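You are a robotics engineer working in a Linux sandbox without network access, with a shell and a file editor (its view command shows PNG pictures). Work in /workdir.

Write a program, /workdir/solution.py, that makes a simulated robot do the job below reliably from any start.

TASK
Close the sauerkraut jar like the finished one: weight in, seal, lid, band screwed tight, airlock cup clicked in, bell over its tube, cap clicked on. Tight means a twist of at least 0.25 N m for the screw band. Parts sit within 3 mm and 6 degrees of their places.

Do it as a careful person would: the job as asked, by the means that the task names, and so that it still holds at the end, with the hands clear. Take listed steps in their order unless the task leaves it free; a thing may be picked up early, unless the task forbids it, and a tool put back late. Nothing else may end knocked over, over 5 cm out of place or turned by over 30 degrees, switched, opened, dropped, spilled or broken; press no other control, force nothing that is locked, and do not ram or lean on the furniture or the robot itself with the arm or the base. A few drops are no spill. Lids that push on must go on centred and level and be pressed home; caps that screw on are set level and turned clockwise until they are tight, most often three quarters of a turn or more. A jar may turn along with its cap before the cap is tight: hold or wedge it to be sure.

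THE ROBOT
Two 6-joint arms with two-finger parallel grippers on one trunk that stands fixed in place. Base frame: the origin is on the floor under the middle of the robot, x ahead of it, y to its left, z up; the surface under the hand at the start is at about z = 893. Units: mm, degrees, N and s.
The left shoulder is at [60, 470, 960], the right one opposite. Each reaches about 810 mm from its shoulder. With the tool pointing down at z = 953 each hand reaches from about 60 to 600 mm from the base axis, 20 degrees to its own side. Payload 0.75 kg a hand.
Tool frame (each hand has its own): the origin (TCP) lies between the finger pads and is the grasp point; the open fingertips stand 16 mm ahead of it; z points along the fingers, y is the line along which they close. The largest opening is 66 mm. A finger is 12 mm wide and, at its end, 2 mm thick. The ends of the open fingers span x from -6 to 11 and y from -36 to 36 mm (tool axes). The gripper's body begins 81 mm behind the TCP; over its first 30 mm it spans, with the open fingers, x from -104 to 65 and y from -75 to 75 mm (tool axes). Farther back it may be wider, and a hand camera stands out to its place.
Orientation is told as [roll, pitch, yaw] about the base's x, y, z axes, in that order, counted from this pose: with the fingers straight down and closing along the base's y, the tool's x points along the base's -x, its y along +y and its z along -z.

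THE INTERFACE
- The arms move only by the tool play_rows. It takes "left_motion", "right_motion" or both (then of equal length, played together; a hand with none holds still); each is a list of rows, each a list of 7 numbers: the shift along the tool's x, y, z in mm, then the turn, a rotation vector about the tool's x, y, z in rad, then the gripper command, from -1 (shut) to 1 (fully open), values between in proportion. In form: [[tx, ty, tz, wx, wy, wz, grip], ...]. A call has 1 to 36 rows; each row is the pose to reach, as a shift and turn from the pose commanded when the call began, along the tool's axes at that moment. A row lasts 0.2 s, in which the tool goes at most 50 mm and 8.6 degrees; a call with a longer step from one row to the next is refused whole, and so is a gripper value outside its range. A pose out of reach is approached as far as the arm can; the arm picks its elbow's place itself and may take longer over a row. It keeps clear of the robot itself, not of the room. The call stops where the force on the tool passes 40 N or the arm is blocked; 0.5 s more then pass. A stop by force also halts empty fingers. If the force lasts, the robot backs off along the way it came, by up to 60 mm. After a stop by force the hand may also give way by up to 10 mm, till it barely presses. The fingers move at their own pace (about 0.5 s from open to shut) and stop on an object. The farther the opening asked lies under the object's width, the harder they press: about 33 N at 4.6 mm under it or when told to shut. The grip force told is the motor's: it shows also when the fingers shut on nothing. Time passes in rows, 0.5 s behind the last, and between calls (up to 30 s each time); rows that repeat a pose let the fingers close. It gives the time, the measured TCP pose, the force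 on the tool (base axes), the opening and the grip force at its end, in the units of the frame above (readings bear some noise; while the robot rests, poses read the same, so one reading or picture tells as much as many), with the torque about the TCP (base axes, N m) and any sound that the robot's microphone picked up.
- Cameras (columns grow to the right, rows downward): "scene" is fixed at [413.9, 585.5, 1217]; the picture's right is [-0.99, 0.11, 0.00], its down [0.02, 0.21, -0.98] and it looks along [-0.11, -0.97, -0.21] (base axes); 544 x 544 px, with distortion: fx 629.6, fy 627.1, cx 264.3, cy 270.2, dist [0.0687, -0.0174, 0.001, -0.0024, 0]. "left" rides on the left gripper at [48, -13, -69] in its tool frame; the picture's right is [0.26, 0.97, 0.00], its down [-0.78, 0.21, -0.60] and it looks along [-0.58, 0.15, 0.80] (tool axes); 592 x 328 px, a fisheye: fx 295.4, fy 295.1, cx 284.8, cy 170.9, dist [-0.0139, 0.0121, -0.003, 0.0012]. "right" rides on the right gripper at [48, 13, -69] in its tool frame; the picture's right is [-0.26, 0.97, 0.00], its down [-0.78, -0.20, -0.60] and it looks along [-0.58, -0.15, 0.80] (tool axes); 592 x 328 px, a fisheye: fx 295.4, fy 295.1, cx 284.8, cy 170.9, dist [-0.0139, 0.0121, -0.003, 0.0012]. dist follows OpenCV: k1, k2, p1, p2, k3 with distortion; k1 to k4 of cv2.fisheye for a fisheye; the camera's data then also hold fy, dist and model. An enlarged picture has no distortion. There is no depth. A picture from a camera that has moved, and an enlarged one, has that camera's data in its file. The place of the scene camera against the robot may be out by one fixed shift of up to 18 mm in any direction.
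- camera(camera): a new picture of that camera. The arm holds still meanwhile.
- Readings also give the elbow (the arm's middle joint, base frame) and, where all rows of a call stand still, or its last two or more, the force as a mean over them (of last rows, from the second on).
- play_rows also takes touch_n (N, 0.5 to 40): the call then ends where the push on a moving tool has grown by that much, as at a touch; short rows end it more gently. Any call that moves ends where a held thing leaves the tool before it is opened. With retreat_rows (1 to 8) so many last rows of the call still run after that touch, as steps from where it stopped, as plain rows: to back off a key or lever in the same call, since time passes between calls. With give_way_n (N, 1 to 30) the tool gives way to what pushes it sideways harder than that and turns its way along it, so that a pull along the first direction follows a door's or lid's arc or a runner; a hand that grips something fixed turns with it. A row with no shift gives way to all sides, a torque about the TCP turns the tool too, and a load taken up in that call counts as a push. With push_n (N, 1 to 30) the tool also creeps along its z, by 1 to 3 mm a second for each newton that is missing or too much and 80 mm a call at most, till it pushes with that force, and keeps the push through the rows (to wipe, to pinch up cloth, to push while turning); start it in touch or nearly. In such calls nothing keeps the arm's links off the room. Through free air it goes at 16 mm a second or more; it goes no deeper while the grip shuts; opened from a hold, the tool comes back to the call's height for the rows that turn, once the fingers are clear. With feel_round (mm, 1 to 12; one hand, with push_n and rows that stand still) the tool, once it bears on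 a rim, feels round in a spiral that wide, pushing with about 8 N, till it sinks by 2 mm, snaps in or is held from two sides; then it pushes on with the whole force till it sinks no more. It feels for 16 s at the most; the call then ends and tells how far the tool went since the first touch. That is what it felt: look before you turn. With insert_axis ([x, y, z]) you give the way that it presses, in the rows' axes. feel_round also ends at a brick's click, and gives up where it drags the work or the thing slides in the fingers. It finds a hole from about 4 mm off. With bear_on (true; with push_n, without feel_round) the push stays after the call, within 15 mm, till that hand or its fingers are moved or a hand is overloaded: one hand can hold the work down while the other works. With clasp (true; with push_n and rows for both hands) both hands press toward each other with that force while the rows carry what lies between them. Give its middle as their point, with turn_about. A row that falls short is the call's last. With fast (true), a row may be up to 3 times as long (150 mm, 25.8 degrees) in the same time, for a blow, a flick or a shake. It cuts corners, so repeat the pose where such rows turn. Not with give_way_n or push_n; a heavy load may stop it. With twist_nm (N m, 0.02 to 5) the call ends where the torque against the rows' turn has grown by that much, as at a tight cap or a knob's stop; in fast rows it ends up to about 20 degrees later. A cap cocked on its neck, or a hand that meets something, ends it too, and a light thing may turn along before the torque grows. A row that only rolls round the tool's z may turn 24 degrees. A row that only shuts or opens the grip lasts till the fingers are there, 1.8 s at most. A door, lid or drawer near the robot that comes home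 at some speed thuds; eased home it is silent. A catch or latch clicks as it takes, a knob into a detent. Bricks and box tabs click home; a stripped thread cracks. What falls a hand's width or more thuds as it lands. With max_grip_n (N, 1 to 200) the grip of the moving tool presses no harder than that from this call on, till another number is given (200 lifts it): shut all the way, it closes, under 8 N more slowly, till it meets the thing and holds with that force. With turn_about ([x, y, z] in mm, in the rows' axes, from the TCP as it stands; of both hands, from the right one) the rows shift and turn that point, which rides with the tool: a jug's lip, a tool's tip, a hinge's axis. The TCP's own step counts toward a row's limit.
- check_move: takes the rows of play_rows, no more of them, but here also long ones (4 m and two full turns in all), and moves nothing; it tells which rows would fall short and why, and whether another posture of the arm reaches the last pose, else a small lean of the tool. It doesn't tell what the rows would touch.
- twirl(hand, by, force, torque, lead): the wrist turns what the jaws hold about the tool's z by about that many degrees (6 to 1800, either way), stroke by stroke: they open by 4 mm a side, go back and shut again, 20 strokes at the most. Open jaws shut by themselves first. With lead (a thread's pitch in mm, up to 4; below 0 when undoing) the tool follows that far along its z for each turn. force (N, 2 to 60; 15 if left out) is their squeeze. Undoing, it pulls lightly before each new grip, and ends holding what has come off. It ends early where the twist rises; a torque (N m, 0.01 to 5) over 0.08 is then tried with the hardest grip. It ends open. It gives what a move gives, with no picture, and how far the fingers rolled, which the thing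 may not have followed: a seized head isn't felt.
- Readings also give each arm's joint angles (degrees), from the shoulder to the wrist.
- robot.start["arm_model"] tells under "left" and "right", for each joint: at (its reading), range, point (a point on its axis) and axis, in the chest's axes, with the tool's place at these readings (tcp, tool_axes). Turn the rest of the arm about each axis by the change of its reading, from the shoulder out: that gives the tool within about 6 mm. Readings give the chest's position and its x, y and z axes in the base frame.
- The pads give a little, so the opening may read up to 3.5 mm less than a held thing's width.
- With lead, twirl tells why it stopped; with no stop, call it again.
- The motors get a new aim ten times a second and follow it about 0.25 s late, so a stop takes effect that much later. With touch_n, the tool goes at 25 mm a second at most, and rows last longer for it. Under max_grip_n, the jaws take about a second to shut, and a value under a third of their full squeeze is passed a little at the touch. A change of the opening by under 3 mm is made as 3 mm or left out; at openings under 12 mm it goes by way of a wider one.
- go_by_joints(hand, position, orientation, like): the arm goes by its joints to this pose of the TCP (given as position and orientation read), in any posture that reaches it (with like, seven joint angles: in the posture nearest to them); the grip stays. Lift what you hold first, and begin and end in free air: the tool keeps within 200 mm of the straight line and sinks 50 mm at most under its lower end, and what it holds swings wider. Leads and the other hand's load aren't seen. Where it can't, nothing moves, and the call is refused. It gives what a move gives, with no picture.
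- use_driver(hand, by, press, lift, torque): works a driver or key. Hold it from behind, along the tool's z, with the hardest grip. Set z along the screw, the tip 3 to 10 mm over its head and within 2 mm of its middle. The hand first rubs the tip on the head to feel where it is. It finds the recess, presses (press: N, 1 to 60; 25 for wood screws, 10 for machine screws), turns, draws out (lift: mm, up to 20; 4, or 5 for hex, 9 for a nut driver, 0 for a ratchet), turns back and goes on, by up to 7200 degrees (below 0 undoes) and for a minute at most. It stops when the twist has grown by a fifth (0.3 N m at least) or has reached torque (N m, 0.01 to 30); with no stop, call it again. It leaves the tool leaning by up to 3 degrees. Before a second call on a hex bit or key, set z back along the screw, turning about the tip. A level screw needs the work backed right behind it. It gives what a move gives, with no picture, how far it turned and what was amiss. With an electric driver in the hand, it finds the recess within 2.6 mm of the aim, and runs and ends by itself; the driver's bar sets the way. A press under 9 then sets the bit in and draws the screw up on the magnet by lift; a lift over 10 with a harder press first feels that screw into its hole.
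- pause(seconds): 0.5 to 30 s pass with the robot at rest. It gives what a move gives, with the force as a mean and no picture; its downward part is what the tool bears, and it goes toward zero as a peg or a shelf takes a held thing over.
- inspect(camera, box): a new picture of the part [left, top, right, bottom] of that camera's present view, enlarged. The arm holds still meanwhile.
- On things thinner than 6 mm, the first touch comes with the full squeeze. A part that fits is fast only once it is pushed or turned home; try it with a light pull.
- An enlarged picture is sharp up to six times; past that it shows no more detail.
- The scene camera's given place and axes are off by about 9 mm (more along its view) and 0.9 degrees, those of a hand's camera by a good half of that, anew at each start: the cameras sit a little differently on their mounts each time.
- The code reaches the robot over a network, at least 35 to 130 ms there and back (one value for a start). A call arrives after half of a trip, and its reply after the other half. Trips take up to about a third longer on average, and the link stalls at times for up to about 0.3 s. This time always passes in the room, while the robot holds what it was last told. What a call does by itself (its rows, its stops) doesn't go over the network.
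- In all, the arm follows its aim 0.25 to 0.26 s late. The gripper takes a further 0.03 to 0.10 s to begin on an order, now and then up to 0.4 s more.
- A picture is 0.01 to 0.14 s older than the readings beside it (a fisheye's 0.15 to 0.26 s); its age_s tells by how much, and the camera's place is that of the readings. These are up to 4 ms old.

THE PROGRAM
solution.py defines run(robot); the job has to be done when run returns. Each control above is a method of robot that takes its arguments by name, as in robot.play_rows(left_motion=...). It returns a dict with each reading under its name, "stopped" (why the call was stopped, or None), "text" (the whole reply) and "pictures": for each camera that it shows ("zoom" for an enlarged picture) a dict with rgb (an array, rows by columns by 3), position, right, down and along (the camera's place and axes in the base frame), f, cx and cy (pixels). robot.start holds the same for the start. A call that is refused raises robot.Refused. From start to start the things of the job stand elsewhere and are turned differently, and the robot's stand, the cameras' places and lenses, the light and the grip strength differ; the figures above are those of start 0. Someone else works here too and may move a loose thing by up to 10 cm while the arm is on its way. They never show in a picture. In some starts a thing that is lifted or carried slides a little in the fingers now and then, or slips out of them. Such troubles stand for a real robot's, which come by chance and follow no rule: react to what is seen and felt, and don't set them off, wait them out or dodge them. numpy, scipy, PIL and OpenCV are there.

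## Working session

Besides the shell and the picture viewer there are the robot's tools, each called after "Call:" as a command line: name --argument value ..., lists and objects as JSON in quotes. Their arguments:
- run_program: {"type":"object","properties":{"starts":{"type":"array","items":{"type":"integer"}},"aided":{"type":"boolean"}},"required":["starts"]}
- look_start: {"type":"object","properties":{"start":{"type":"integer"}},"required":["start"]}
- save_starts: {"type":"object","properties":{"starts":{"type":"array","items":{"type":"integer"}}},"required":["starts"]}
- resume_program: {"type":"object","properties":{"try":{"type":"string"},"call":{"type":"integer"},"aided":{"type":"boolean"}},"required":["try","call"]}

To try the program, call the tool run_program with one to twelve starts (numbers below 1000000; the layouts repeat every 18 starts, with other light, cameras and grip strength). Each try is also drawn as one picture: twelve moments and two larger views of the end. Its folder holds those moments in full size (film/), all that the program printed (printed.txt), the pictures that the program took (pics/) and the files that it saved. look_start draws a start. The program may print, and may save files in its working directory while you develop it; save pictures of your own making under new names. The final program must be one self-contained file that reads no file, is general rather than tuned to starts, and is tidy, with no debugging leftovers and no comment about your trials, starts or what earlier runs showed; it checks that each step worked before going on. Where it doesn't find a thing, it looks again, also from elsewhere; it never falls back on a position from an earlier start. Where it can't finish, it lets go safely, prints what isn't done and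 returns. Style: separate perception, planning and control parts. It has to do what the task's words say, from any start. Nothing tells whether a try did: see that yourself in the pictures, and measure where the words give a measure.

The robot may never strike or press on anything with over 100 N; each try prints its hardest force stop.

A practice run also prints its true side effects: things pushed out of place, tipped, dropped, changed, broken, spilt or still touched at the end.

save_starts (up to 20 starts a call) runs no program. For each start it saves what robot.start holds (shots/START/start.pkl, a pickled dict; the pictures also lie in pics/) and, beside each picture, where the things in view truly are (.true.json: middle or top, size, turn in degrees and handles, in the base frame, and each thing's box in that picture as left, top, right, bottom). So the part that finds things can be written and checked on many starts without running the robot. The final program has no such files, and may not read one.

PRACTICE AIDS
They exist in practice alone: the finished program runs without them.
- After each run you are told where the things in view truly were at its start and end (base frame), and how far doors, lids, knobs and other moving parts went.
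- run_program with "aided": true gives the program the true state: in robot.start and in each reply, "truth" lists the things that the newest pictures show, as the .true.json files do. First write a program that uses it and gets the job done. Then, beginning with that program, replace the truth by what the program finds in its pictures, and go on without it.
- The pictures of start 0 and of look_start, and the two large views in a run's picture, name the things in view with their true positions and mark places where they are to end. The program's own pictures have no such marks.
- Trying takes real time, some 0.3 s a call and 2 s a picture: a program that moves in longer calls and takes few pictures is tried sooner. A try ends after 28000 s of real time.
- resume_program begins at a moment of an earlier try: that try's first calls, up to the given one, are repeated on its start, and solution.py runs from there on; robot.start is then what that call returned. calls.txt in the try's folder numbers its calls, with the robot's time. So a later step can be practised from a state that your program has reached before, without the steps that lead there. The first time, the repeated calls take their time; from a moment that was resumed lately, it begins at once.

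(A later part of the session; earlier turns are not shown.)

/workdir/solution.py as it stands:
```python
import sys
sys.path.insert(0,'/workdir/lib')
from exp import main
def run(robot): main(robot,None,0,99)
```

```bash
cd /workdir; python3 dg.py 031
```

```text
===== 031_start0
[9] mount left [1.9 1.14 0.3] 0.66
[55] mount right [-1.6 -6. 1.16] 0.66
[248] screwing 49.9 right [-53.29 -5.85 0.45] 72.0 14.0
[308] staging cup 70.8 [] right 28.58 [517.97 -197.07 918.54]
[323] grip 2.57 32.3 18.3
[349] grip 2.1 32.3 18.5
[464] load cap [-1.81 0.23 -0.52] turned 7.13 sup 0.48 0.42 159 [0.69 0.43 0.23] [0.28 0.3] w 39.4
[465] PRINT cap on: the cap caught on the rim
[508] UNDONE []
[508] TIME 468.1 768.3 wall 915.11 cpu 84.22 table 893.21
weight [0 1] z [90 116] tilt 0 | seal [0 0] z [118 127] tilt 0 | lid [-1 1] z [122 144] tilt 0 | band [0 0] z [113 132] tilt 0 | cup [-1 1] z [130 195] tilt 0 | bell [-1 0] z [153 184] tilt 0 | cap [-1 1] z [185 197] tilt 0
===== 031_start3
[107] aim jar [-1.33 2.8 2.06] tilt 0.4 sup 0.03 0.06 205 [0.87 0.29 1.31]
[108] aim jar [30.44 -40.08 -14.] tilt 0.14 sup 0.15 0.34 77 [1.93 0.5 2.14]
[108] PRINT weight in: the jar is not where it was
[123] PRINT weight in: the weight can't be brought to the jar in this grip
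[177] load seal [4.37 -0.01 -0.39] turned 13.06 sup 0.77 0.85 173 [0.12 0.17 0.15] [0.14 0.14] w 7.0
[213] seat seal [-0.69 -0.06 2.64] 5.08 1.0 0.99 244
[213] PRINT seal down: the seal does not go down
[217] aim jar [-2.09 1.59 3.15] tilt 0.99 sup 0.37 0.45 254 [0.07 0.06 0.13]
[328] screwing 42.31 left [-74.58 67.42 0.39] 90.0 14.0
[377] staging cup 10.94 [] left 25.22 [340.55 197.16 920.11]
[397] grip 2.7 8.5 20.7
[428] aim jar [-1.73 -0.5 0.66] tilt 2.27 sup 0.43 0.4 227 [0.05 0.06 0.35]
[429] aim jar [-1.66 -0.53 0.62] tilt 1.53 sup 0.41 0.41 118 [0.13 0.15 0.78]
[429] PRINT cup in: the jar is not where it was
[469] PRINT cup in: the jar is nowhere to be seen
[516] PRINT cup in: the jar is nowhere to be seen
[561] PRINT cup in: the jar is nowhere to be seen
[602] PRINT cup in: the jar is nowhere to be seen
[644] load cup [-3.66 0.73 14.21] turned 16.55 sup 0.78 0.43 184 [0.06 0.1 0.24] [0.24 0.17] w 32.2
[646] aim jar [-0.11 0.23 0.45] tilt 0.11 sup 0.43 0.3 196 [0.08 0.05 0.43]
[647] PRINT cup in: the jar is not where it was
[688] load cup [-1.43 0.12 6.58] turned 1.99 sup 0.83 0.44 215 [0.06 0.03 0.25] [0.21 0.1] w 32.2
[700] EVENT play_rows ['heard: thud'] None
[703] seat cup [-0.33 0.42 13.38] 1.37 0.35 0.27 248
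[707] aim jar [-0.16 -0.05 -0.19] tilt 0.52 sup 0.43 0.43 261 [0.11 0.11 0.16]
[728] seat cup [-9.3 6.98 -3.09] 1.3 0.29 0.22 175
[728] PRINT cup clicked in: the cup did not click
[754] seat cup [-7.09 5.98 -12.16] 1.6 0.32 0.24 163
[754] PRINT cup clicked in: the cup did not click
[780] seat cup [-7.62 5.82 -4.24] 1.52 0.28 0.22 178
[780] PRINT cup clicked in: the cup did not click
[806] seat cup [-8.59 6.06 -2.45] 1.27 0.29 0.2 181
[806] PRINT cup clicked in: the cup did not click
[810] aim jar [-0.25 -0.06 0.65] tilt 0.49 sup 0.43 0.43 265 [0.12 0.11 0.16]
[833] seat cup [-8.05 6.3 -4.41] 1.2 0.33 0.22 177
[833] PRINT cup clicked in: the cup did not click
[858] seat cup [-9.6 6.48 -1.16] 0.73 0.27 0.22 183
[858] PRINT cup clicked in: the cup did not click
[883] seat cup [-8.91 6.14 -1.07] 1.01 0.3 0.22 179
[883] PRINT cup clicked in: the cup did not click
[884] UNDONE ['cup clicked in', 'bell over the tube', 'cap on', 'cap clicked on']
[884] TIME 1546.6 1216.0 wall 1672.33 cpu 179.06 table 891.68
weight [-1 -1] z [90 116] tilt 0 | seal [0 1] z [118 127] tilt 0 | lid [0 0] z [122 144] tilt 0 | band [0 0] z [113 132] tilt 0 | cup [101 -259] z [-6 41] tilt 90
===== 031_start5
[129] aim seal [0.06 -0.73 0.94] tilt 0.09 sup 0.01 0.01 228 [1.16 3.63 3.16]
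[130] aim seal [-19.21 -12.92 17.86] tilt 0.09 sup 0.03 0.02 85 [1.91 15.97 9.61]
[130] PRINT seal on: the seal is not where it was
[258] screwing 35.08 left [-75.85 68.44 -0.06] 90.0 14.0
[313] staging cup 18.09 [] left 39.22 [348.82 -3.73 919.65]
[336] aim cup [6.58 2.48 -0.94] tilt 1.14 sup 0.94 0.67 137 [0.33 0.13 0.19]
[360] aim jar [0.08 -0.24 -0.16] tilt 0.34 sup 0.41 0.39 224 [0.06 0.06 0.25]
[361] aim jar [-0.06 -0.14 -0.35] tilt 0.59 sup 0.43 0.4 120 [0.13 0.16 0.62]
[456] load cap [-4.03 0.01 4.12] turned 8.96 sup 0.68 0.63 151 [0.36 0.45 0.14] [0.23 0.2] w 39.5
[481] seat cap [-2.9 -1.92 0.73] 0.64 0.92 0.91 166
[482] UNDONE []
[482] TIME 787.9 755.1 wall 862.42 cpu 90.56 table 893.62
weight [-2 0] z [90 116] tilt 0 | seal [0 0] z [118 127] tilt 0 | lid [1 0] z [122 144] tilt 0 | band [0 0] z [113 132] tilt 0 | cup [1 0] z [130 195] tilt 0 | bell [0 1] z [153 184] tilt 0 | cap [1 0] z [185 197] tilt 0
===== 031_start8
[154] PRINT seal on: the seal caught on the rim
[258] screwing 34.09 left [-57.62 8.13 -0.15] 90.0 14.0
[314] staging cup 16.02 36.28 left 25.22 [451.62 216.33 918.23]
[456] load cap [-1.21 0.2 -0.41] turned 13.75 sup 0.56 0.45 165 [0.56 0.3 0.19] [0.21 0.22] w 39.0
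[457] PRINT cap on: the cap caught on the rim
[461] load cap [1.82 -0.62 -1.79] turned 8.2 sup 0.82 0.82 148 [0.18 0.25 0.15] [0.18 0.5] w 39.0
[472] PRINT cap on: the cap caught on the rim
[489] load cap [-0.16 0.03 -0.07] turned 5.15 sup 0.43 0.53 161 [0.25 0.34 0.11] [0.21 0.39] w 39.0
[490] PRINT cap on: the cap caught on the rim
[504] load cap [-1.11 0.46 0.46] turned 17.47 sup 0.53 0.66 154 [0.13 0.23 0.1] [0.25 0.34] w 39.0
[505] PRINT cap on: the cap caught on the rim
[519] PRINT cap on: the cap caught on the rim
[534] PRINT cap on: the cap caught on the rim
[552] PRINT cap on: the cap caught on the rim
[552] PRINT putting down: there is no free way for the left arm
[552] PRINT putting down: there is no free way for the left arm
[552] PRINT putting down: there is no free way for the left arm
[552] PRINT putting down: there is no free way for the left arm
[552] PRINT putting down: there is no free way for the left arm
[552] PRINT putting down: there is no free way for the left arm
[552] PRINT putting down: there is no free way for the left arm
[553] UNDONE ['cap on', 'cap clicked on']
[553] TIME 816.4 476.9 wall 1000.68 cpu 96.05 table 891.24
weight [0 2] z [90 116] tilt 0 | seal [0 0] z [118 127] tilt 0 | lid [0 -1] z [122 144] tilt 0 | band [0 0] z [113 132] tilt 0 | cup [0 -1] z [130 195] tilt 0 | bell [0 0] z [153 184] tilt 0
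===== 031_start9
[110] aim jar [-0.03 0.51 0.43] tilt 0.2 sup 0.41 0.7 211 [0.11 0.04 0.18]
[188] aim lid [2.02 0.46 -1.52] tilt 0.67 sup 0.02 0.02 170 [1.23 1.07 2.39]
[189] aim lid [2.82 -2.15 2.82] tilt 0.08 sup 0.01 0.01 111 [3.49 2.96 6.06]
[189] PRINT lid on: the lid is not where it was
[320] screwing 35.54 left [-53.65 10.93 0.62] 90.0 14.0
[401] aim jar [-0.62 -1.76 -0.26] tilt 0.29 sup 0.34 0.59 146 [0.1 0.16 0.33]
[402] aim jar [-0.52 -1.85 0.08] tilt 0.04 sup 0.36 0.54 94 [0.2 0.32 0.69]
[402] PRINT cup in: the jar is not where it was
[451] aim jar [-0.96 -2.28 0.67] tilt 0.44 sup 0.18 0.57 116 [0.12 0.2 0.34]
[452] aim jar [-0.93 -2.31 0.68] tilt 0.25 sup 0.27 0.49 87 [0.2 0.31 0.71]
[452] PRINT cup in: the jar is not where it was
[501] aim jar [-0.94 -1.81 0.32] tilt 0.48 sup 0.21 0.59 126 [0.11 0.18 0.32]
[502] aim jar [-0.95 -2. 0.63] tilt 0.24 sup 0.26 0.51 93 [0.2 0.29 0.65]
[502] PRINT cup in: the jar is not where it was
[551] aim jar [-1.16 -2.11 0.7] tilt 0.45 sup 0.17 0.57 114 [0.13 0.21 0.35]
[552] aim jar [-1.06 -2.03 0.7] tilt 0.22 sup 0.29 0.54 87 [0.2 0.29 0.66]
[552] PRINT cup in: the jar is not where it was
[601] aim jar [-0.98 -1.71 0.38] tilt 0.52 sup 0.19 0.55 122 [0.12 0.18 0.35]
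[602] aim jar [-0.8 -1.78 0.92] tilt 0.21 sup 0.33 0.55 95 [0.19 0.28 0.66]
[602] PRINT cup in: the jar is not where it was
[651] aim jar [-1.46 -3.32 0.09] tilt 0.45 sup 0.2 0.56 124 [0.12 0.19 0.34]
[652] aim jar [-1.43 -3.32 0.45] tilt 0.22 sup 0.34 0.54 99 [0.18 0.28 0.66]
[652] PRINT cup in: the jar is not where it was
[701] aim jar [-1.23 -1.99 0.05] tilt 0.62 sup 0.19 0.58 115 [0.12 0.21 0.34]
[702] aim jar [-1.03 -2.15 0.5] tilt 0.29 sup 0.25 0.52 86 [0.2 0.29 0.66]
[702] PRINT cup in: the jar is not where it was
[715] UNDONE ['cup in', 'cup clicked in', 'bell over the tube', 'cap on', 'cap clicked on']
[715] TIME 1485.5 1444.1 wall 1580.15 cpu 145.49 table 892.52
weight [1 -2] z [90 116] tilt 0 | seal [-1 0] z [118 127] tilt 0 | lid [0 -1] z [122 144] tilt 0 | band [0 0] z [113 132] tilt 0
===== 031_start10
[142] load seal [-0.18 1.3 -1.14] turned 5.04 sup 0.84 0.89 130 [0.08 0.25 0.13] [0.19 0.23] w 8.7
[197] grip 2.54 21.0 18.4
[258] seat band [5.48 5.35 -7.69] 1.17 0.27 0.29 147
[258] screwing 32.17 left [-43.46 21.09 0.11] 90.0 14.0
[260] aim jar [4.53 -0.6 14.19] tilt 0.43 sup 0.04 0.17 177 [0.58 0.32 0.51]
[261] aim jar [3.63 -0.61 12.88] tilt 0.57 sup 0.09 0.22 103 [1.03 0.57 0.93]
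[261] PRINT band screwed tight: the jar is not where it was
[271] screwing 33.93 left [-64.46 28.07 0.21] 90.0 14.0
[275] aim jar [-3.33 0.1 -2.88] tilt 0.34 sup 0.19 0.11 196 [0.35 0.14 0.33]
[276] aim jar [10.58 -6.57 18.43] tilt 0.19 sup 0.05 0.18 102 [1.87 0.66 1.57]
[276] PRINT band screwed tight: the jar is not where it was
[286] screwing 33.54 left [-58.87 28.66 -0.04] 90.0 14.0
[290] aim jar [6.5 -3.48 9.55] tilt 0.91 sup 0.13 0.12 179 [0.61 0.27 0.55]
[291] aim jar [0.49 0.88 -2.49] tilt 0.35 sup 0.29 0.15 115 [0.72 0.29 0.6]
[291] PRINT band screwed tight: the jar is not where it was
[298] screwing 33.23 left [-53.45 30.68 0.02] 90.0 14.0
[302] aim jar [3.18 -10.89 1.77] tilt 0.72 sup 0.13 0.11 190 [0.59 0.27 0.51]
[303] aim jar [16.13 -1.87 13.83] tilt 0.04 sup 0.23 0.12 101 [1.37 0.69 1.17]
[303] PRINT band screwed tight: the jar is not where it was
[348] PRINT band screwed tight: the jar is nowhere to be seen
[394] PRINT band screwed tight: the jar is nowhere to be seen
[440] PRINT band screwed tight: the jar is nowhere to be seen
[441] UNDONE ['band screwed tight', 'cup in', 'cup clicked in', 'bell over the tube', 'cap on', 'cap clicked on']
[441] TIME 840.4 829.4 wall 765.13 cpu 107.06 table 892.77
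weight [0 1] z [90 116] tilt 0 | seal [0 0] z [118 127] tilt 0 | lid [1 0] z [122 144] tilt 0 | band [-5 2] z [106 156] tilt 26
```

```bash
cd /workdir; ls; wc -l src/*; cat dev.sh; cat build.py
```

```text
build.py
dev.sh
dg.py
dimfit.py
dims.json
ed.py
err.pkl
fits.pkl
g.py
lg.py
lib
mont.py
pics
runs
shots
solution.py
src
src_ctx3
start0
t.py
t_blob.py
t_cup.py
t_dim.py
t_find.py
t_map.py
t_plan.py
tab.py
timing.py
v
   304 src/a_geometry.py
    87 src/b_models.py
   607 src/c_perception.py
   451 src/d_planning.py
   186 src/e_control.py
   489 src/f_task.py
  2124 total
#!/bin/bash
# dev.sh [ckpath first last] | dev.sh - first last
cd /workdir; python3 build.py
if [ -z "$1" ] || [ "$1" = "-" ]; then ck=None; else ck="'$1'"; fi
cat > solution.py <<EOT
import sys
sys.path.insert(0,'/workdir/lib')
from exp import main
def run(robot): main(robot,$ck,${2:-0},${3:-99})
EOT
import glob,sys
s=''.join(open(f).read() for f in sorted(glob.glob('/workdir/src/*.py')))
open('/workdir/lib/prog.py','w').write(s)
if len(sys.argv)>1: open('/workdir/solution.py','w').write(s)
```

```bash
cd /workdir; cat src/a_geometry.py src/b_models.py
```

```text
import contextlib
import functools
import itertools

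import cv2
import numpy as np
from scipy import ndimage
from scipy.linalg import block_diag
from scipy.spatial import ConvexHull
from scipy.spatial.transform import Rotation

UP = np.array([0.0, 0.0, 1.0])
TOOL_DOWN = np.diag([-1.0, 1.0, -1.0])


# ================================================================ geometry

def unit(v):
    v = np.asarray(v, float)
    return v / np.maximum(np.linalg.norm(v, axis=-1, keepdims=True), 1e-12)


def turn(rotvec):
    return cv2.Rodrigues(np.asarray(rotvec, float))[0]


def turn_of(matrix):
    return Rotation.from_matrix(matrix).as_rotvec()


def spin(axis, degrees):
    return turn(np.asarray(axis, float) * np.radians(degrees))


def angle_between(a, b):
    return float(np.degrees(np.arccos(np.clip(unit(a) @ unit(b), -1, 1))))


def shortest_turn(a, b):
    """The rotation that takes direction a to direction b."""
    return spin(unit(np.cross(a, b)), angle_between(a, b))


def across(axis):
    """Two unit vectors square to an axis."""
    u = unit(np.cross(axis, np.eye(3)[np.argmin(np.abs(axis))]))
    return u, np.cross(axis, u)


def level(heading):
    """The level direction with this heading (degrees from the base's x)."""
    return np.array([np.cos(np.radians(heading)), np.sin(np.radians(heading)), 0.0])


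def heading_of(v):
    return float(np.degrees(np.arctan2(v[1], v[0])))


def tool_axes(heading, lean, roll=0.0):
    """Axes of a tool that leans from the vertical toward a heading and is rolled about itself."""
    return spin(UP, heading) @ spin((0, -1, 0), lean) @ TOOL_DOWN @ spin(UP, roll)


class Pose:
    """A rigid frame: position p and axes R (as columns)."""

    def __init__(self, p=(0, 0, 0), R=np.eye(3)):
        self.p, self.R = np.array(p, float), np.array(R, float)

    def __matmul__(self, other):
        return Pose(self.p + self.R @ other.p, self.R @ other.R)

    def inverse(self):
        return Pose(-self.R.T @ self.p, self.R.T)

    def apply(self, points):
        return np.asarray(points, float) @ self.R.T + self.p

    def local(self, points):
        return (np.asarray(points, float) - self.p) @ self.R

    def shifted(self, shift):
        return Pose(self.p + shift, self.R)

    def turned(self, R, about):
        return Pose(about + R @ (self.p - about), R @ self.R)

    def toward(self, other, share):
        return Pose(self.p + share * (other.p - self.p), self.R @ turn(share * turn_of(self.R.T @ other.R)))

    def gap(self, other):
        """Distance (mm) and angle (degrees) to another pose."""
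        cosine = (np.sum(self.R * other.R) - 1) / 2
        return float(np.linalg.norm(other.p - self.p)), float(np.degrees(np.arccos(np.clip(cosine, -1, 1))))


def read_pose(reply, hand):
    R = Rotation.from_euler("xyz", reply[hand + "_orientation"], degrees=True).as_matrix()
    return Pose(reply[hand + "_position"], R @ TOOL_DOWN)


def camera_pose(picture):
    axes = np.array([picture["right"], picture["down"], picture["along"]], float).T
    return Pose(picture["position"], Rotation.from_matrix(axes).as_matrix())


class Kinematics:
    """One arm: waist, shoulder, elbow and a three-joint wrist."""

    def __init__(self, start, hand):
        model = start["arm_model"][hand]
        chest = Pose(start["chest position"], np.array(start["chest axes"]).T)
        self.joints = [i for i, (low, high) in enumerate(model["range"]) if high > low]
        self.range = np.array(model["range"])[self.joints]
        self.points = chest.apply(np.array(model["point"])[self.joints])
        self.axes = unit(np.array(model["axis"])[self.joints] @ chest.R.T)
        self.tool = read_pose(start, hand)
        self.points, self.axes, self.tool = self.chain(-np.array(model["at"])[self.joints])
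        self.shoulder = self.points[1]
        self.wrist = self.tool.local(self.points[4])
        self.ahead = unit(np.cross(self.axes[1], UP))
        self.aside = np.cross(self.axes[0], self.ahead)
        upper, fore = self.points[2] - self.points[1], self.points[4] - self.points[2]
        self.lengths = np.linalg.norm(upper), np.linalg.norm(fore)
        self.slopes = np.arctan2(upper[2], upper @ self.ahead), np.arctan2(fore[2], fore @ self.ahead)
        self.wrist_axes = np.array([np.cross(self.axes[4], self.axes[3]), self.axes[4], self.axes[3]])
        self.span = sum(self.lengths)

    def chain(self, angles):
        """The joints' points and axes and the tool's pose at these angles."""
        frame, points, axes = Pose(), [], []
        for point, axis, angle in zip(self.points, self.axes, angles):
            points.append(frame.apply(point))
            axes.append(frame.R @ axis)
            R = spin(axis, angle)
            frame = frame @ Pose(point - R @ point, R)
        return np.array(points), np.array(axes), frame @ self.tool

    def pose(self, angles):
        return self.chain(angles)[2]

    def rates(self, angles, point):
        """Shift (mm) of a point of the tool and turn (degrees) of the tool per degree of each joint."""
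        points, axes, tool = self.chain(angles)
        return np.r_[np.radians(np.cross(axes, tool.apply(point) - points)).T, axes.T]

    def solve(self, pose):
        """Joint angles (elbow up, wrist bent down) for a pose, and the reach to spare (mm)."""
        to_wrist = pose.apply(self.wrist) - self.shoulder
        l1, l2 = self.lengths
        distance = np.linalg.norm(to_wrist)
        d = min(max(distance, 100), self.span - 1e-3)
        waist = np.arctan2(self.aside @ to_wrist, self.ahead @ to_wrist)
        rise = np.arcsin(to_wrist[2] / distance)
        shoulder = self.slopes[0] - rise - np.arccos((l1 * l1 + d * d - l2 * l2) / (2 * l1 * d))
        elbow = self.slopes[1] - rise + np.arccos((l2 * l2 + d * d - l1 * l1) / (2 * l2 * d)) - shoulder
        rest = (turn(self.axes[0] * waist) @ turn(self.axes[1] * (shoulder + elbow))).T @ pose.R @ self.tool.R.T
        m = self.wrist_axes @ rest @ self.wrist_axes.T
        wrist = [np.arctan2(m[1, 2], m[0, 2]), np.arccos(min(max(m[2, 2], -1), 1)),
                 np.arctan2(m[2, 1], -m[2, 0]) * np.sign(self.axes[5] @ self.axes[3])]
        return np.degrees([waist, shoulder, elbow, *wrist]), self.span - distance

    def ease(self, pose):
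        """How far (mm or degrees) a pose is from the arm's limits; below zero it is out of reach."""
        angles, spare = self.solve(pose)
        return min(spare - 4, angles[4] - 14, np.min(angles - self.range[:, 0]) - 4, np.min(self.range[:, 1] - angles) - 4)


class Shape:
    """A body of revolution, given by its section: (radius, height) corners, anticlockwise."""

    def __init__(self, corners, colours, clear=False):
        self.corners = np.array(corners, float)
        self.colours = [colours] * len(corners) if isinstance(colours, str) else list(colours)
        self.clear = clear
        self.ends = np.roll(self.corners, -1, axis=0)
        run = self.ends - self.corners
        self.normals = unit(np.c_[run[:, 1], -run[:, 0]])

    def raised(self, height):
        return Shape(self.corners + (0, height), self.colours, self.clear)

    def hits(self, origins, directions):
        """For rays in the body's frame: the distance to the surface (inf if missed) and the face met."""
        o, d = np.broadcast_arrays(origins, directions)
        a, b = self.normals.T
        c = np.sum(self.normals * self.corners, axis=1)
        e, g = c - b * o[:, 2:], -b * d[:, 2:]
        qa = a * a * np.sum(d[:, :2] ** 2, 1, keepdims=True) - g * g
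        qb = a * a * np.sum(o[:, :2] * d[:, :2], 1, keepdims=True) - e * g
        qc = a * a * np.sum(o[:, :2] ** 2, 1, keepdims=True) - e * e
        square = np.where(np.abs(a) < 1e-9, 0.0, qb * qb - qa * qc)
        root = np.sqrt(np.maximum(square, 0))
        qa = np.where(np.abs(qa) < 1e-12, 1e-12, qa)
        low, high = np.minimum(self.corners, self.ends) - 1e-3, np.maximum(self.corners, self.ends) + 1e-3
        best = np.full(qa.shape, np.inf)
        for t in ((-qb - root) / qa, (-qb + root) / qa):
            r = np.hypot(o[:, :1] + t * d[:, :1], o[:, 1:2] + t * d[:, 1:2])
            z = o[:, 2:] + t * d[:, 2:]
            met = ((square >= 0) & (t > 0) & (r >= low[:, 0]) & (r <= high[:, 0]) & (z >= low[:, 1])
                   & (z <= high[:, 1]) & (np.abs(a * r + b * z - c) < 1e-2))
            best = np.where(met, np.minimum(best, t), best)
        return best.min(1), best.argmin(1)

    def edges(self, eye, step):
        """Points on the rims and flanks that face an eye: place, tangent, outward way, face, is-contour."""
        found = []
        for i, (corner, end, normal) in enumerate(zip(self.corners, self.ends, self.normals)):
            before = self.normals[i - 1]
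            if corner[0] > 0 and before @ normal < 0.97:
                phi = np.linspace(0, 2 * np.pi, max(12, int(2 * np.pi * corner[0] / step)), endpoint=False)
                points = revolve(corner, phi)
                facing = [np.sum(revolve(n, phi) * (eye - points), 1) > 0 for n in (before, normal)]
                convex = before[0] * normal[1] - before[1] * normal[0] > 0
                contour = (facing[0] != facing[1]) & convex
                seen = (facing[0] | facing[1] if convex else facing[0] & facing[1]) | self.clear
                seen &= contour | (before @ normal < 0.82)
                face = np.where(facing[1], i, (i - 1) % len(self.corners))
                parts = (points, revolve((1, 0), phi + np.pi / 2), revolve(unit(before + normal), phi), face,
                         contour, np.full(len(phi), i))
                found.append([part[seen] for part in parts])
            length = np.linalg.norm(end - corner)
            if corner[0] + end[0] > 0 and (normal[0] > 0.1 or self.clear and normal[0] < -0.1) and length > step:
                cosine = (corner[0] - normal[1] * (eye[2] - corner[1]) / normal[0]) / np.hypot(*eye[:2])
                count = int(length / step)
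                section = corner + ((np.arange(count) + 0.5) / count)[:, None] * (end - corner)
                for side in (-1, 1) if abs(cosine) < 1 else ():
                    phi = np.full(count, np.arctan2(eye[1], eye[0]) + side * np.arccos(cosine))
                    found.append([revolve(section.T, phi), revolve(unit(end - corner), phi), revolve(normal, phi),
                                  np.full(count, i), np.full(count, normal[0] > 0), np.full(count, -1 - i)])
        return [np.concatenate(part) for part in zip(*found)]

    def distance(self, points):
        """Distance of points (body frame) from the solid; zero inside."""
        flat = np.c_[np.hypot(points[:, 0], points[:, 1]), points[:, 2]][:, None]
        run = self.ends - self.corners
        share = np.clip(np.sum((flat - self.corners) * run, 2) / np.sum(run * run, 1), 0, 1)
        gap = np.linalg.norm(flat - self.corners - share[..., None] * run, axis=2).min(1)
        spans = (self.corners[:, 1] > flat[..., 1]) != (self.ends[:, 1] > flat[..., 1])
        crossing = self.corners[:, 0] + (flat[..., 1] - self.corners[:, 1]) * run[:, 0] / (run[:, 1] + 1e-12)
        return np.where(np.sum(spans & (crossing > flat[..., 0]), 1) % 2 == 1, -gap, gap)


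def revolve(corner, phi):
    return np.stack(np.broadcast_arrays(corner[0] * np.cos(phi), corner[0] * np.sin(phi), corner[1]), -1)


class Body:
    """Shapes on a common axis; base is the middle of the foot."""

    def __init__(self, shapes, base, axis=UP):
        self.shapes, self.base, self.axis = shapes, np.array(base, float), unit(axis)
        corners = np.concatenate([shape.corners for shape in shapes])
        self.radius, self.height, self.low = *corners.max(0), corners[:, 1].min()

    def frame(self):
        return Pose(self.base, np.array([*across(self.axis), self.axis]).T)

    def point(self, height):
        return self.base + height * self.axis

    def middle(self):
        return self.point((self.low + self.height) / 2)

    def pivot(self):
        """The point of the axis, near the top, that pictures tell best."""
        return self.point(max(0.75 * self.height, self.height - 16))

    def placed(self, pivot, axis):
        return Body(self.shapes, pivot - (self.pivot() - self.base) @ self.axis * unit(axis), axis)

    def upper_part(self):
        return Body(self.shapes[-3:], self.base, self.axis)

    def lies(self):
        return abs(self.axis[2]) < 0.7

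    def carried(self, pose):
        """The same body after the frame it is given in is placed at pose."""
        return Body(self.shapes, pose.apply(self.base), pose.R @ self.axis)

    def hull(self, count=12):
        """Points round the body's rims."""
        phi = np.linspace(0, 2 * np.pi, count, endpoint=False)
        return self.frame().apply(np.concatenate([revolve(c, phi) for s in self.shapes for c in s.corners]))

    def distance(self, points):
        local = self.frame().local(points)
        return np.min([shape.distance(local) for shape in self.shapes], axis=0)

    def depth(self, origins, directions, clear=False):
        """How far rays go before an opaque part of the body stops them, or with clear, any part."""
        frame = self.frame()
        o, d = frame.local(origins), directions @ frame.R
        return np.min([np.full(len(d), np.inf)] + [s.hits(o, d)[0] for s in self.shapes if clear or not s.clear], axis=0)

    def colours_seen(self, eye, directions):
        """The colour that each ray meets; an opaque part shows through a clear one."""
        frame, colours, depths = self.frame(), [np.full(len(directions), "")], [np.full(len(directions), 1e9)]
        for shape in self.shapes:
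            depth, face = shape.hits(frame.local(eye)[None], directions @ frame.R)
            colours.append(np.array(shape.colours)[face])
            depths.append(depth + 1e3 * shape.clear)
        return np.choose(np.argmin(depths, axis=0), colours)


# ================================================================ what the things look like

SHAPES = {
    "weight": [Shape([(0, 0), (17.7, 0), (20.5, 3), (20.5, 10), (6, 10), (7.5, 24), (6, 26), (0, 26)], "mint")],
    "seal": [Shape([(18.35, 0), (19.5, 0), (21.5, 3), (21.5, 7), (27, 7), (27, 9.5), (18.35, 9.5)], "red")],
    "lid": [Shape([(5.25, 0), (15, 0), (17.5, 3), (17.5, 5), (27, 5), (27, 8), (10.9, 8), (10.9, 22), (6.7, 22),
                   (5.25, 20.5)], ["white"] * 6 + ["black"] * 4)],
    "band": [Shape([(29.2, 0), (31.1, 0), (31.1, 19), (21, 19), (21, 17), (29.2, 17)], "gold")],
    "cup": [Shape([(0, 0), (3.3, 0), (5, 4), (5, 15.1), (14.8, 15.1), (17, 19), (17, 65), (14.8, 65), (14.8, 19), (5, 19),
                   (5, 52.5), (0, 52.5)], "ice", clear=True)],
    "bell": [Shape([(0, 0), (10.45, 0), (10.45, 28), (9, 31), (0, 31)], "yellow")],
    "cap": [Shape([(0, 0), (19.9, 0), (19.9, 9.8), (18.8, 12), (0, 12)], "blue")],
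    "stand": [Shape([(6, 0), (24, 0), (24, 21), (6, 21)], "wood")],
    "jar": [Shape([(0, 0), (31, 0), (34.7, 4), (34.7, 70.5), (27.2, 91), (0, 91)], "kraut"),
            Shape([(22.25, 91), (27, 91), (27, 125), (22.25, 125)], "glass", clear=True)],
}

# The height of each part's foot over the table in the closed jar.
SEATS = {"weight": 91.0, "seal": 118.0, "lid": 122.5, "band": 113.5, "cup": 129.3, "bell": 153.0, "cap": 185.0}
# The same for parts that are set on but not yet screwed or pressed home.
RESTS = {**SEATS, "seal": 123.0, "band": 119.0, "cup": 130.3, "cap": 186.0}
# Through the cup's wall the bell has no colour.
SUNK_BELL = [Shape(SHAPES["bell"][0].corners, "glass")]
SHAPES["finished jar"] = [Shape(SHAPES["jar"][0].corners, "purple"), SHAPES["jar"][1]] + [
    SHAPES[name][0].raised(SEATS[name]) for name in ("lid", "band", "cup", "cap")]

# hue range (degrees), saturation range, value range
COLOURS = {
    "red": ((-14, 16), (0.45, 1), (0.08, 1)),
    "mint": ((115, 175), (0.14, 0.6), (0.12, 1)),
    "blue": ((205, 232), (0.45, 1), (0.12, 1)),
    "yellow": ((36, 58), (0.55, 1), (0.25, 1)),
    "gold": ((28, 54), (0.5, 1), (0.08, 1)),
    "wood": ((18, 40), (0.33, 0.7), (0.2, 1)),
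    "kraut": ((48, 75), (0.25, 0.8), (0.15, 1)),
    "purple": ((305, 345), (0.4, 1), (0.05, 1)),
    "ice": ((170, 230), (0.07, 0.4), (0.25, 1)),
    "black": (None, (0, 0.5), (0, 0.27)),
    "white": (None, (0, 0.2), (0.4, 1)),
    "glass": (None, (0, 1), (0, 1)),
    "table": (None, (0, 0.2), (0.42, 1)),
    "coloured": (None, (0.36, 1), (0.2, 1)),
}

# The patch of colour that gives each thing away: colour, height of its middle, radius.
PATCHES = {"weight": ("mint", 12, 21), "seal": ("red", 7, 28), "cap": ("blue", 9, 21), "band": ("gold", 13, 33),
           "bell": ("yellow", 17, 13), "lid": ("black", 16, 12), "stand": ("wood", 14, 26), "jar": ("kraut", 55, 38),
           "cup": ("ice", 17, 22), "finished jar": ("purple", 45, 36)}

# One finger in the tool's frame, y counted outward from its pad.
FINGER_OUTLINE = np.array([(13.7, 14.2, -12), (7.9, 1.05, 17.4), (8.0, 0, 16), (-1.65, -0.1, 15.8), (-12.7, 3, -15)])
FINGER_BLOCK = np.array([(8.2, 0, 16), (-1.8, 0, 16), (8.2, 2, 16), (-1.8, 2, 16), (25, 6, -52), (-31, 6, -52),
                         (30, 27, -45), (-35, 27, -45), (30, 27, -80), (-35, 27, -80), (30, 7, -80), (-35, 7, -80)])
FINGERTIPS = np.array([3.2, 0.0, 16.0])
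FULL_OPENING = 66.0


def both_fingers(points, opening):
    """Finger points on either side of the tool."""
    return [(points + (0, opening / 2, 0)) * (1, side, 1) for side in (1, -1)]


def box_points(x, y, z, spacing=16):
    """Points on the faces of a box."""
    sides = [np.linspace(low, high, int(np.ceil((high - low) / spacing)) + 1) for low, high in (x, y, z)]
    grid = np.stack(np.meshgrid(*sides), -1).reshape(-1, 3)
    return grid[np.any((grid == grid.min(0)) | (grid == grid.max(0)), axis=1)]


# The gripper behind its fingers: rail, camera, bracket and motor.
HAND_POINTS = np.concatenate([
    box_points((-27, 29), (-75, 75), (-111, -81)), box_points((36, 66), (-27, 27), (-95, -66)),
    box_points((-104, -30), (-24, 24), (-125, -95)), box_points((-118, -60), (-24, 24), (-145, -108), 24),
    box_points((-35, 35), (-35, 35), (-230, -111), 24)])
FINGER_POINTS = np.concatenate([
    box_points((-1.8 - 0.38 * d, 8.2 + 0.24 * d), (0.1 * d, 1.5 + 0.44 * min(d, 58)), (16 - d, 16 - d), 12)
    for d in (0, 6, 13, 21, 30, 40, 52, 65, 80)])

# The waffle iron, from the middle of its handle with x to the front: body, dial and handle.
HANDLE_HEIGHT = 88.0
HANDLE_LINE = np.array([(0, y) for y in range(-38, 39, 2)] + [(x, y) for x in range(-34, -7, 2) for y in (-46, 46)]
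                       + [(-2.5, -43.5), (-2.5, 43.5)])
WAFFLE_IRON = [box_points(*sides, 500) for sides in (
    ((-230, -40), (-108, 108), (0, 108)), ((-40, -24), (-72, -44), (22, 50)), ((-7, 7), (-52, 52), (81, 95)),
    ((-40, 0), (-52, -40), (81, 95)), ((-40, 0), (40, 52), (81, 95)))]
```

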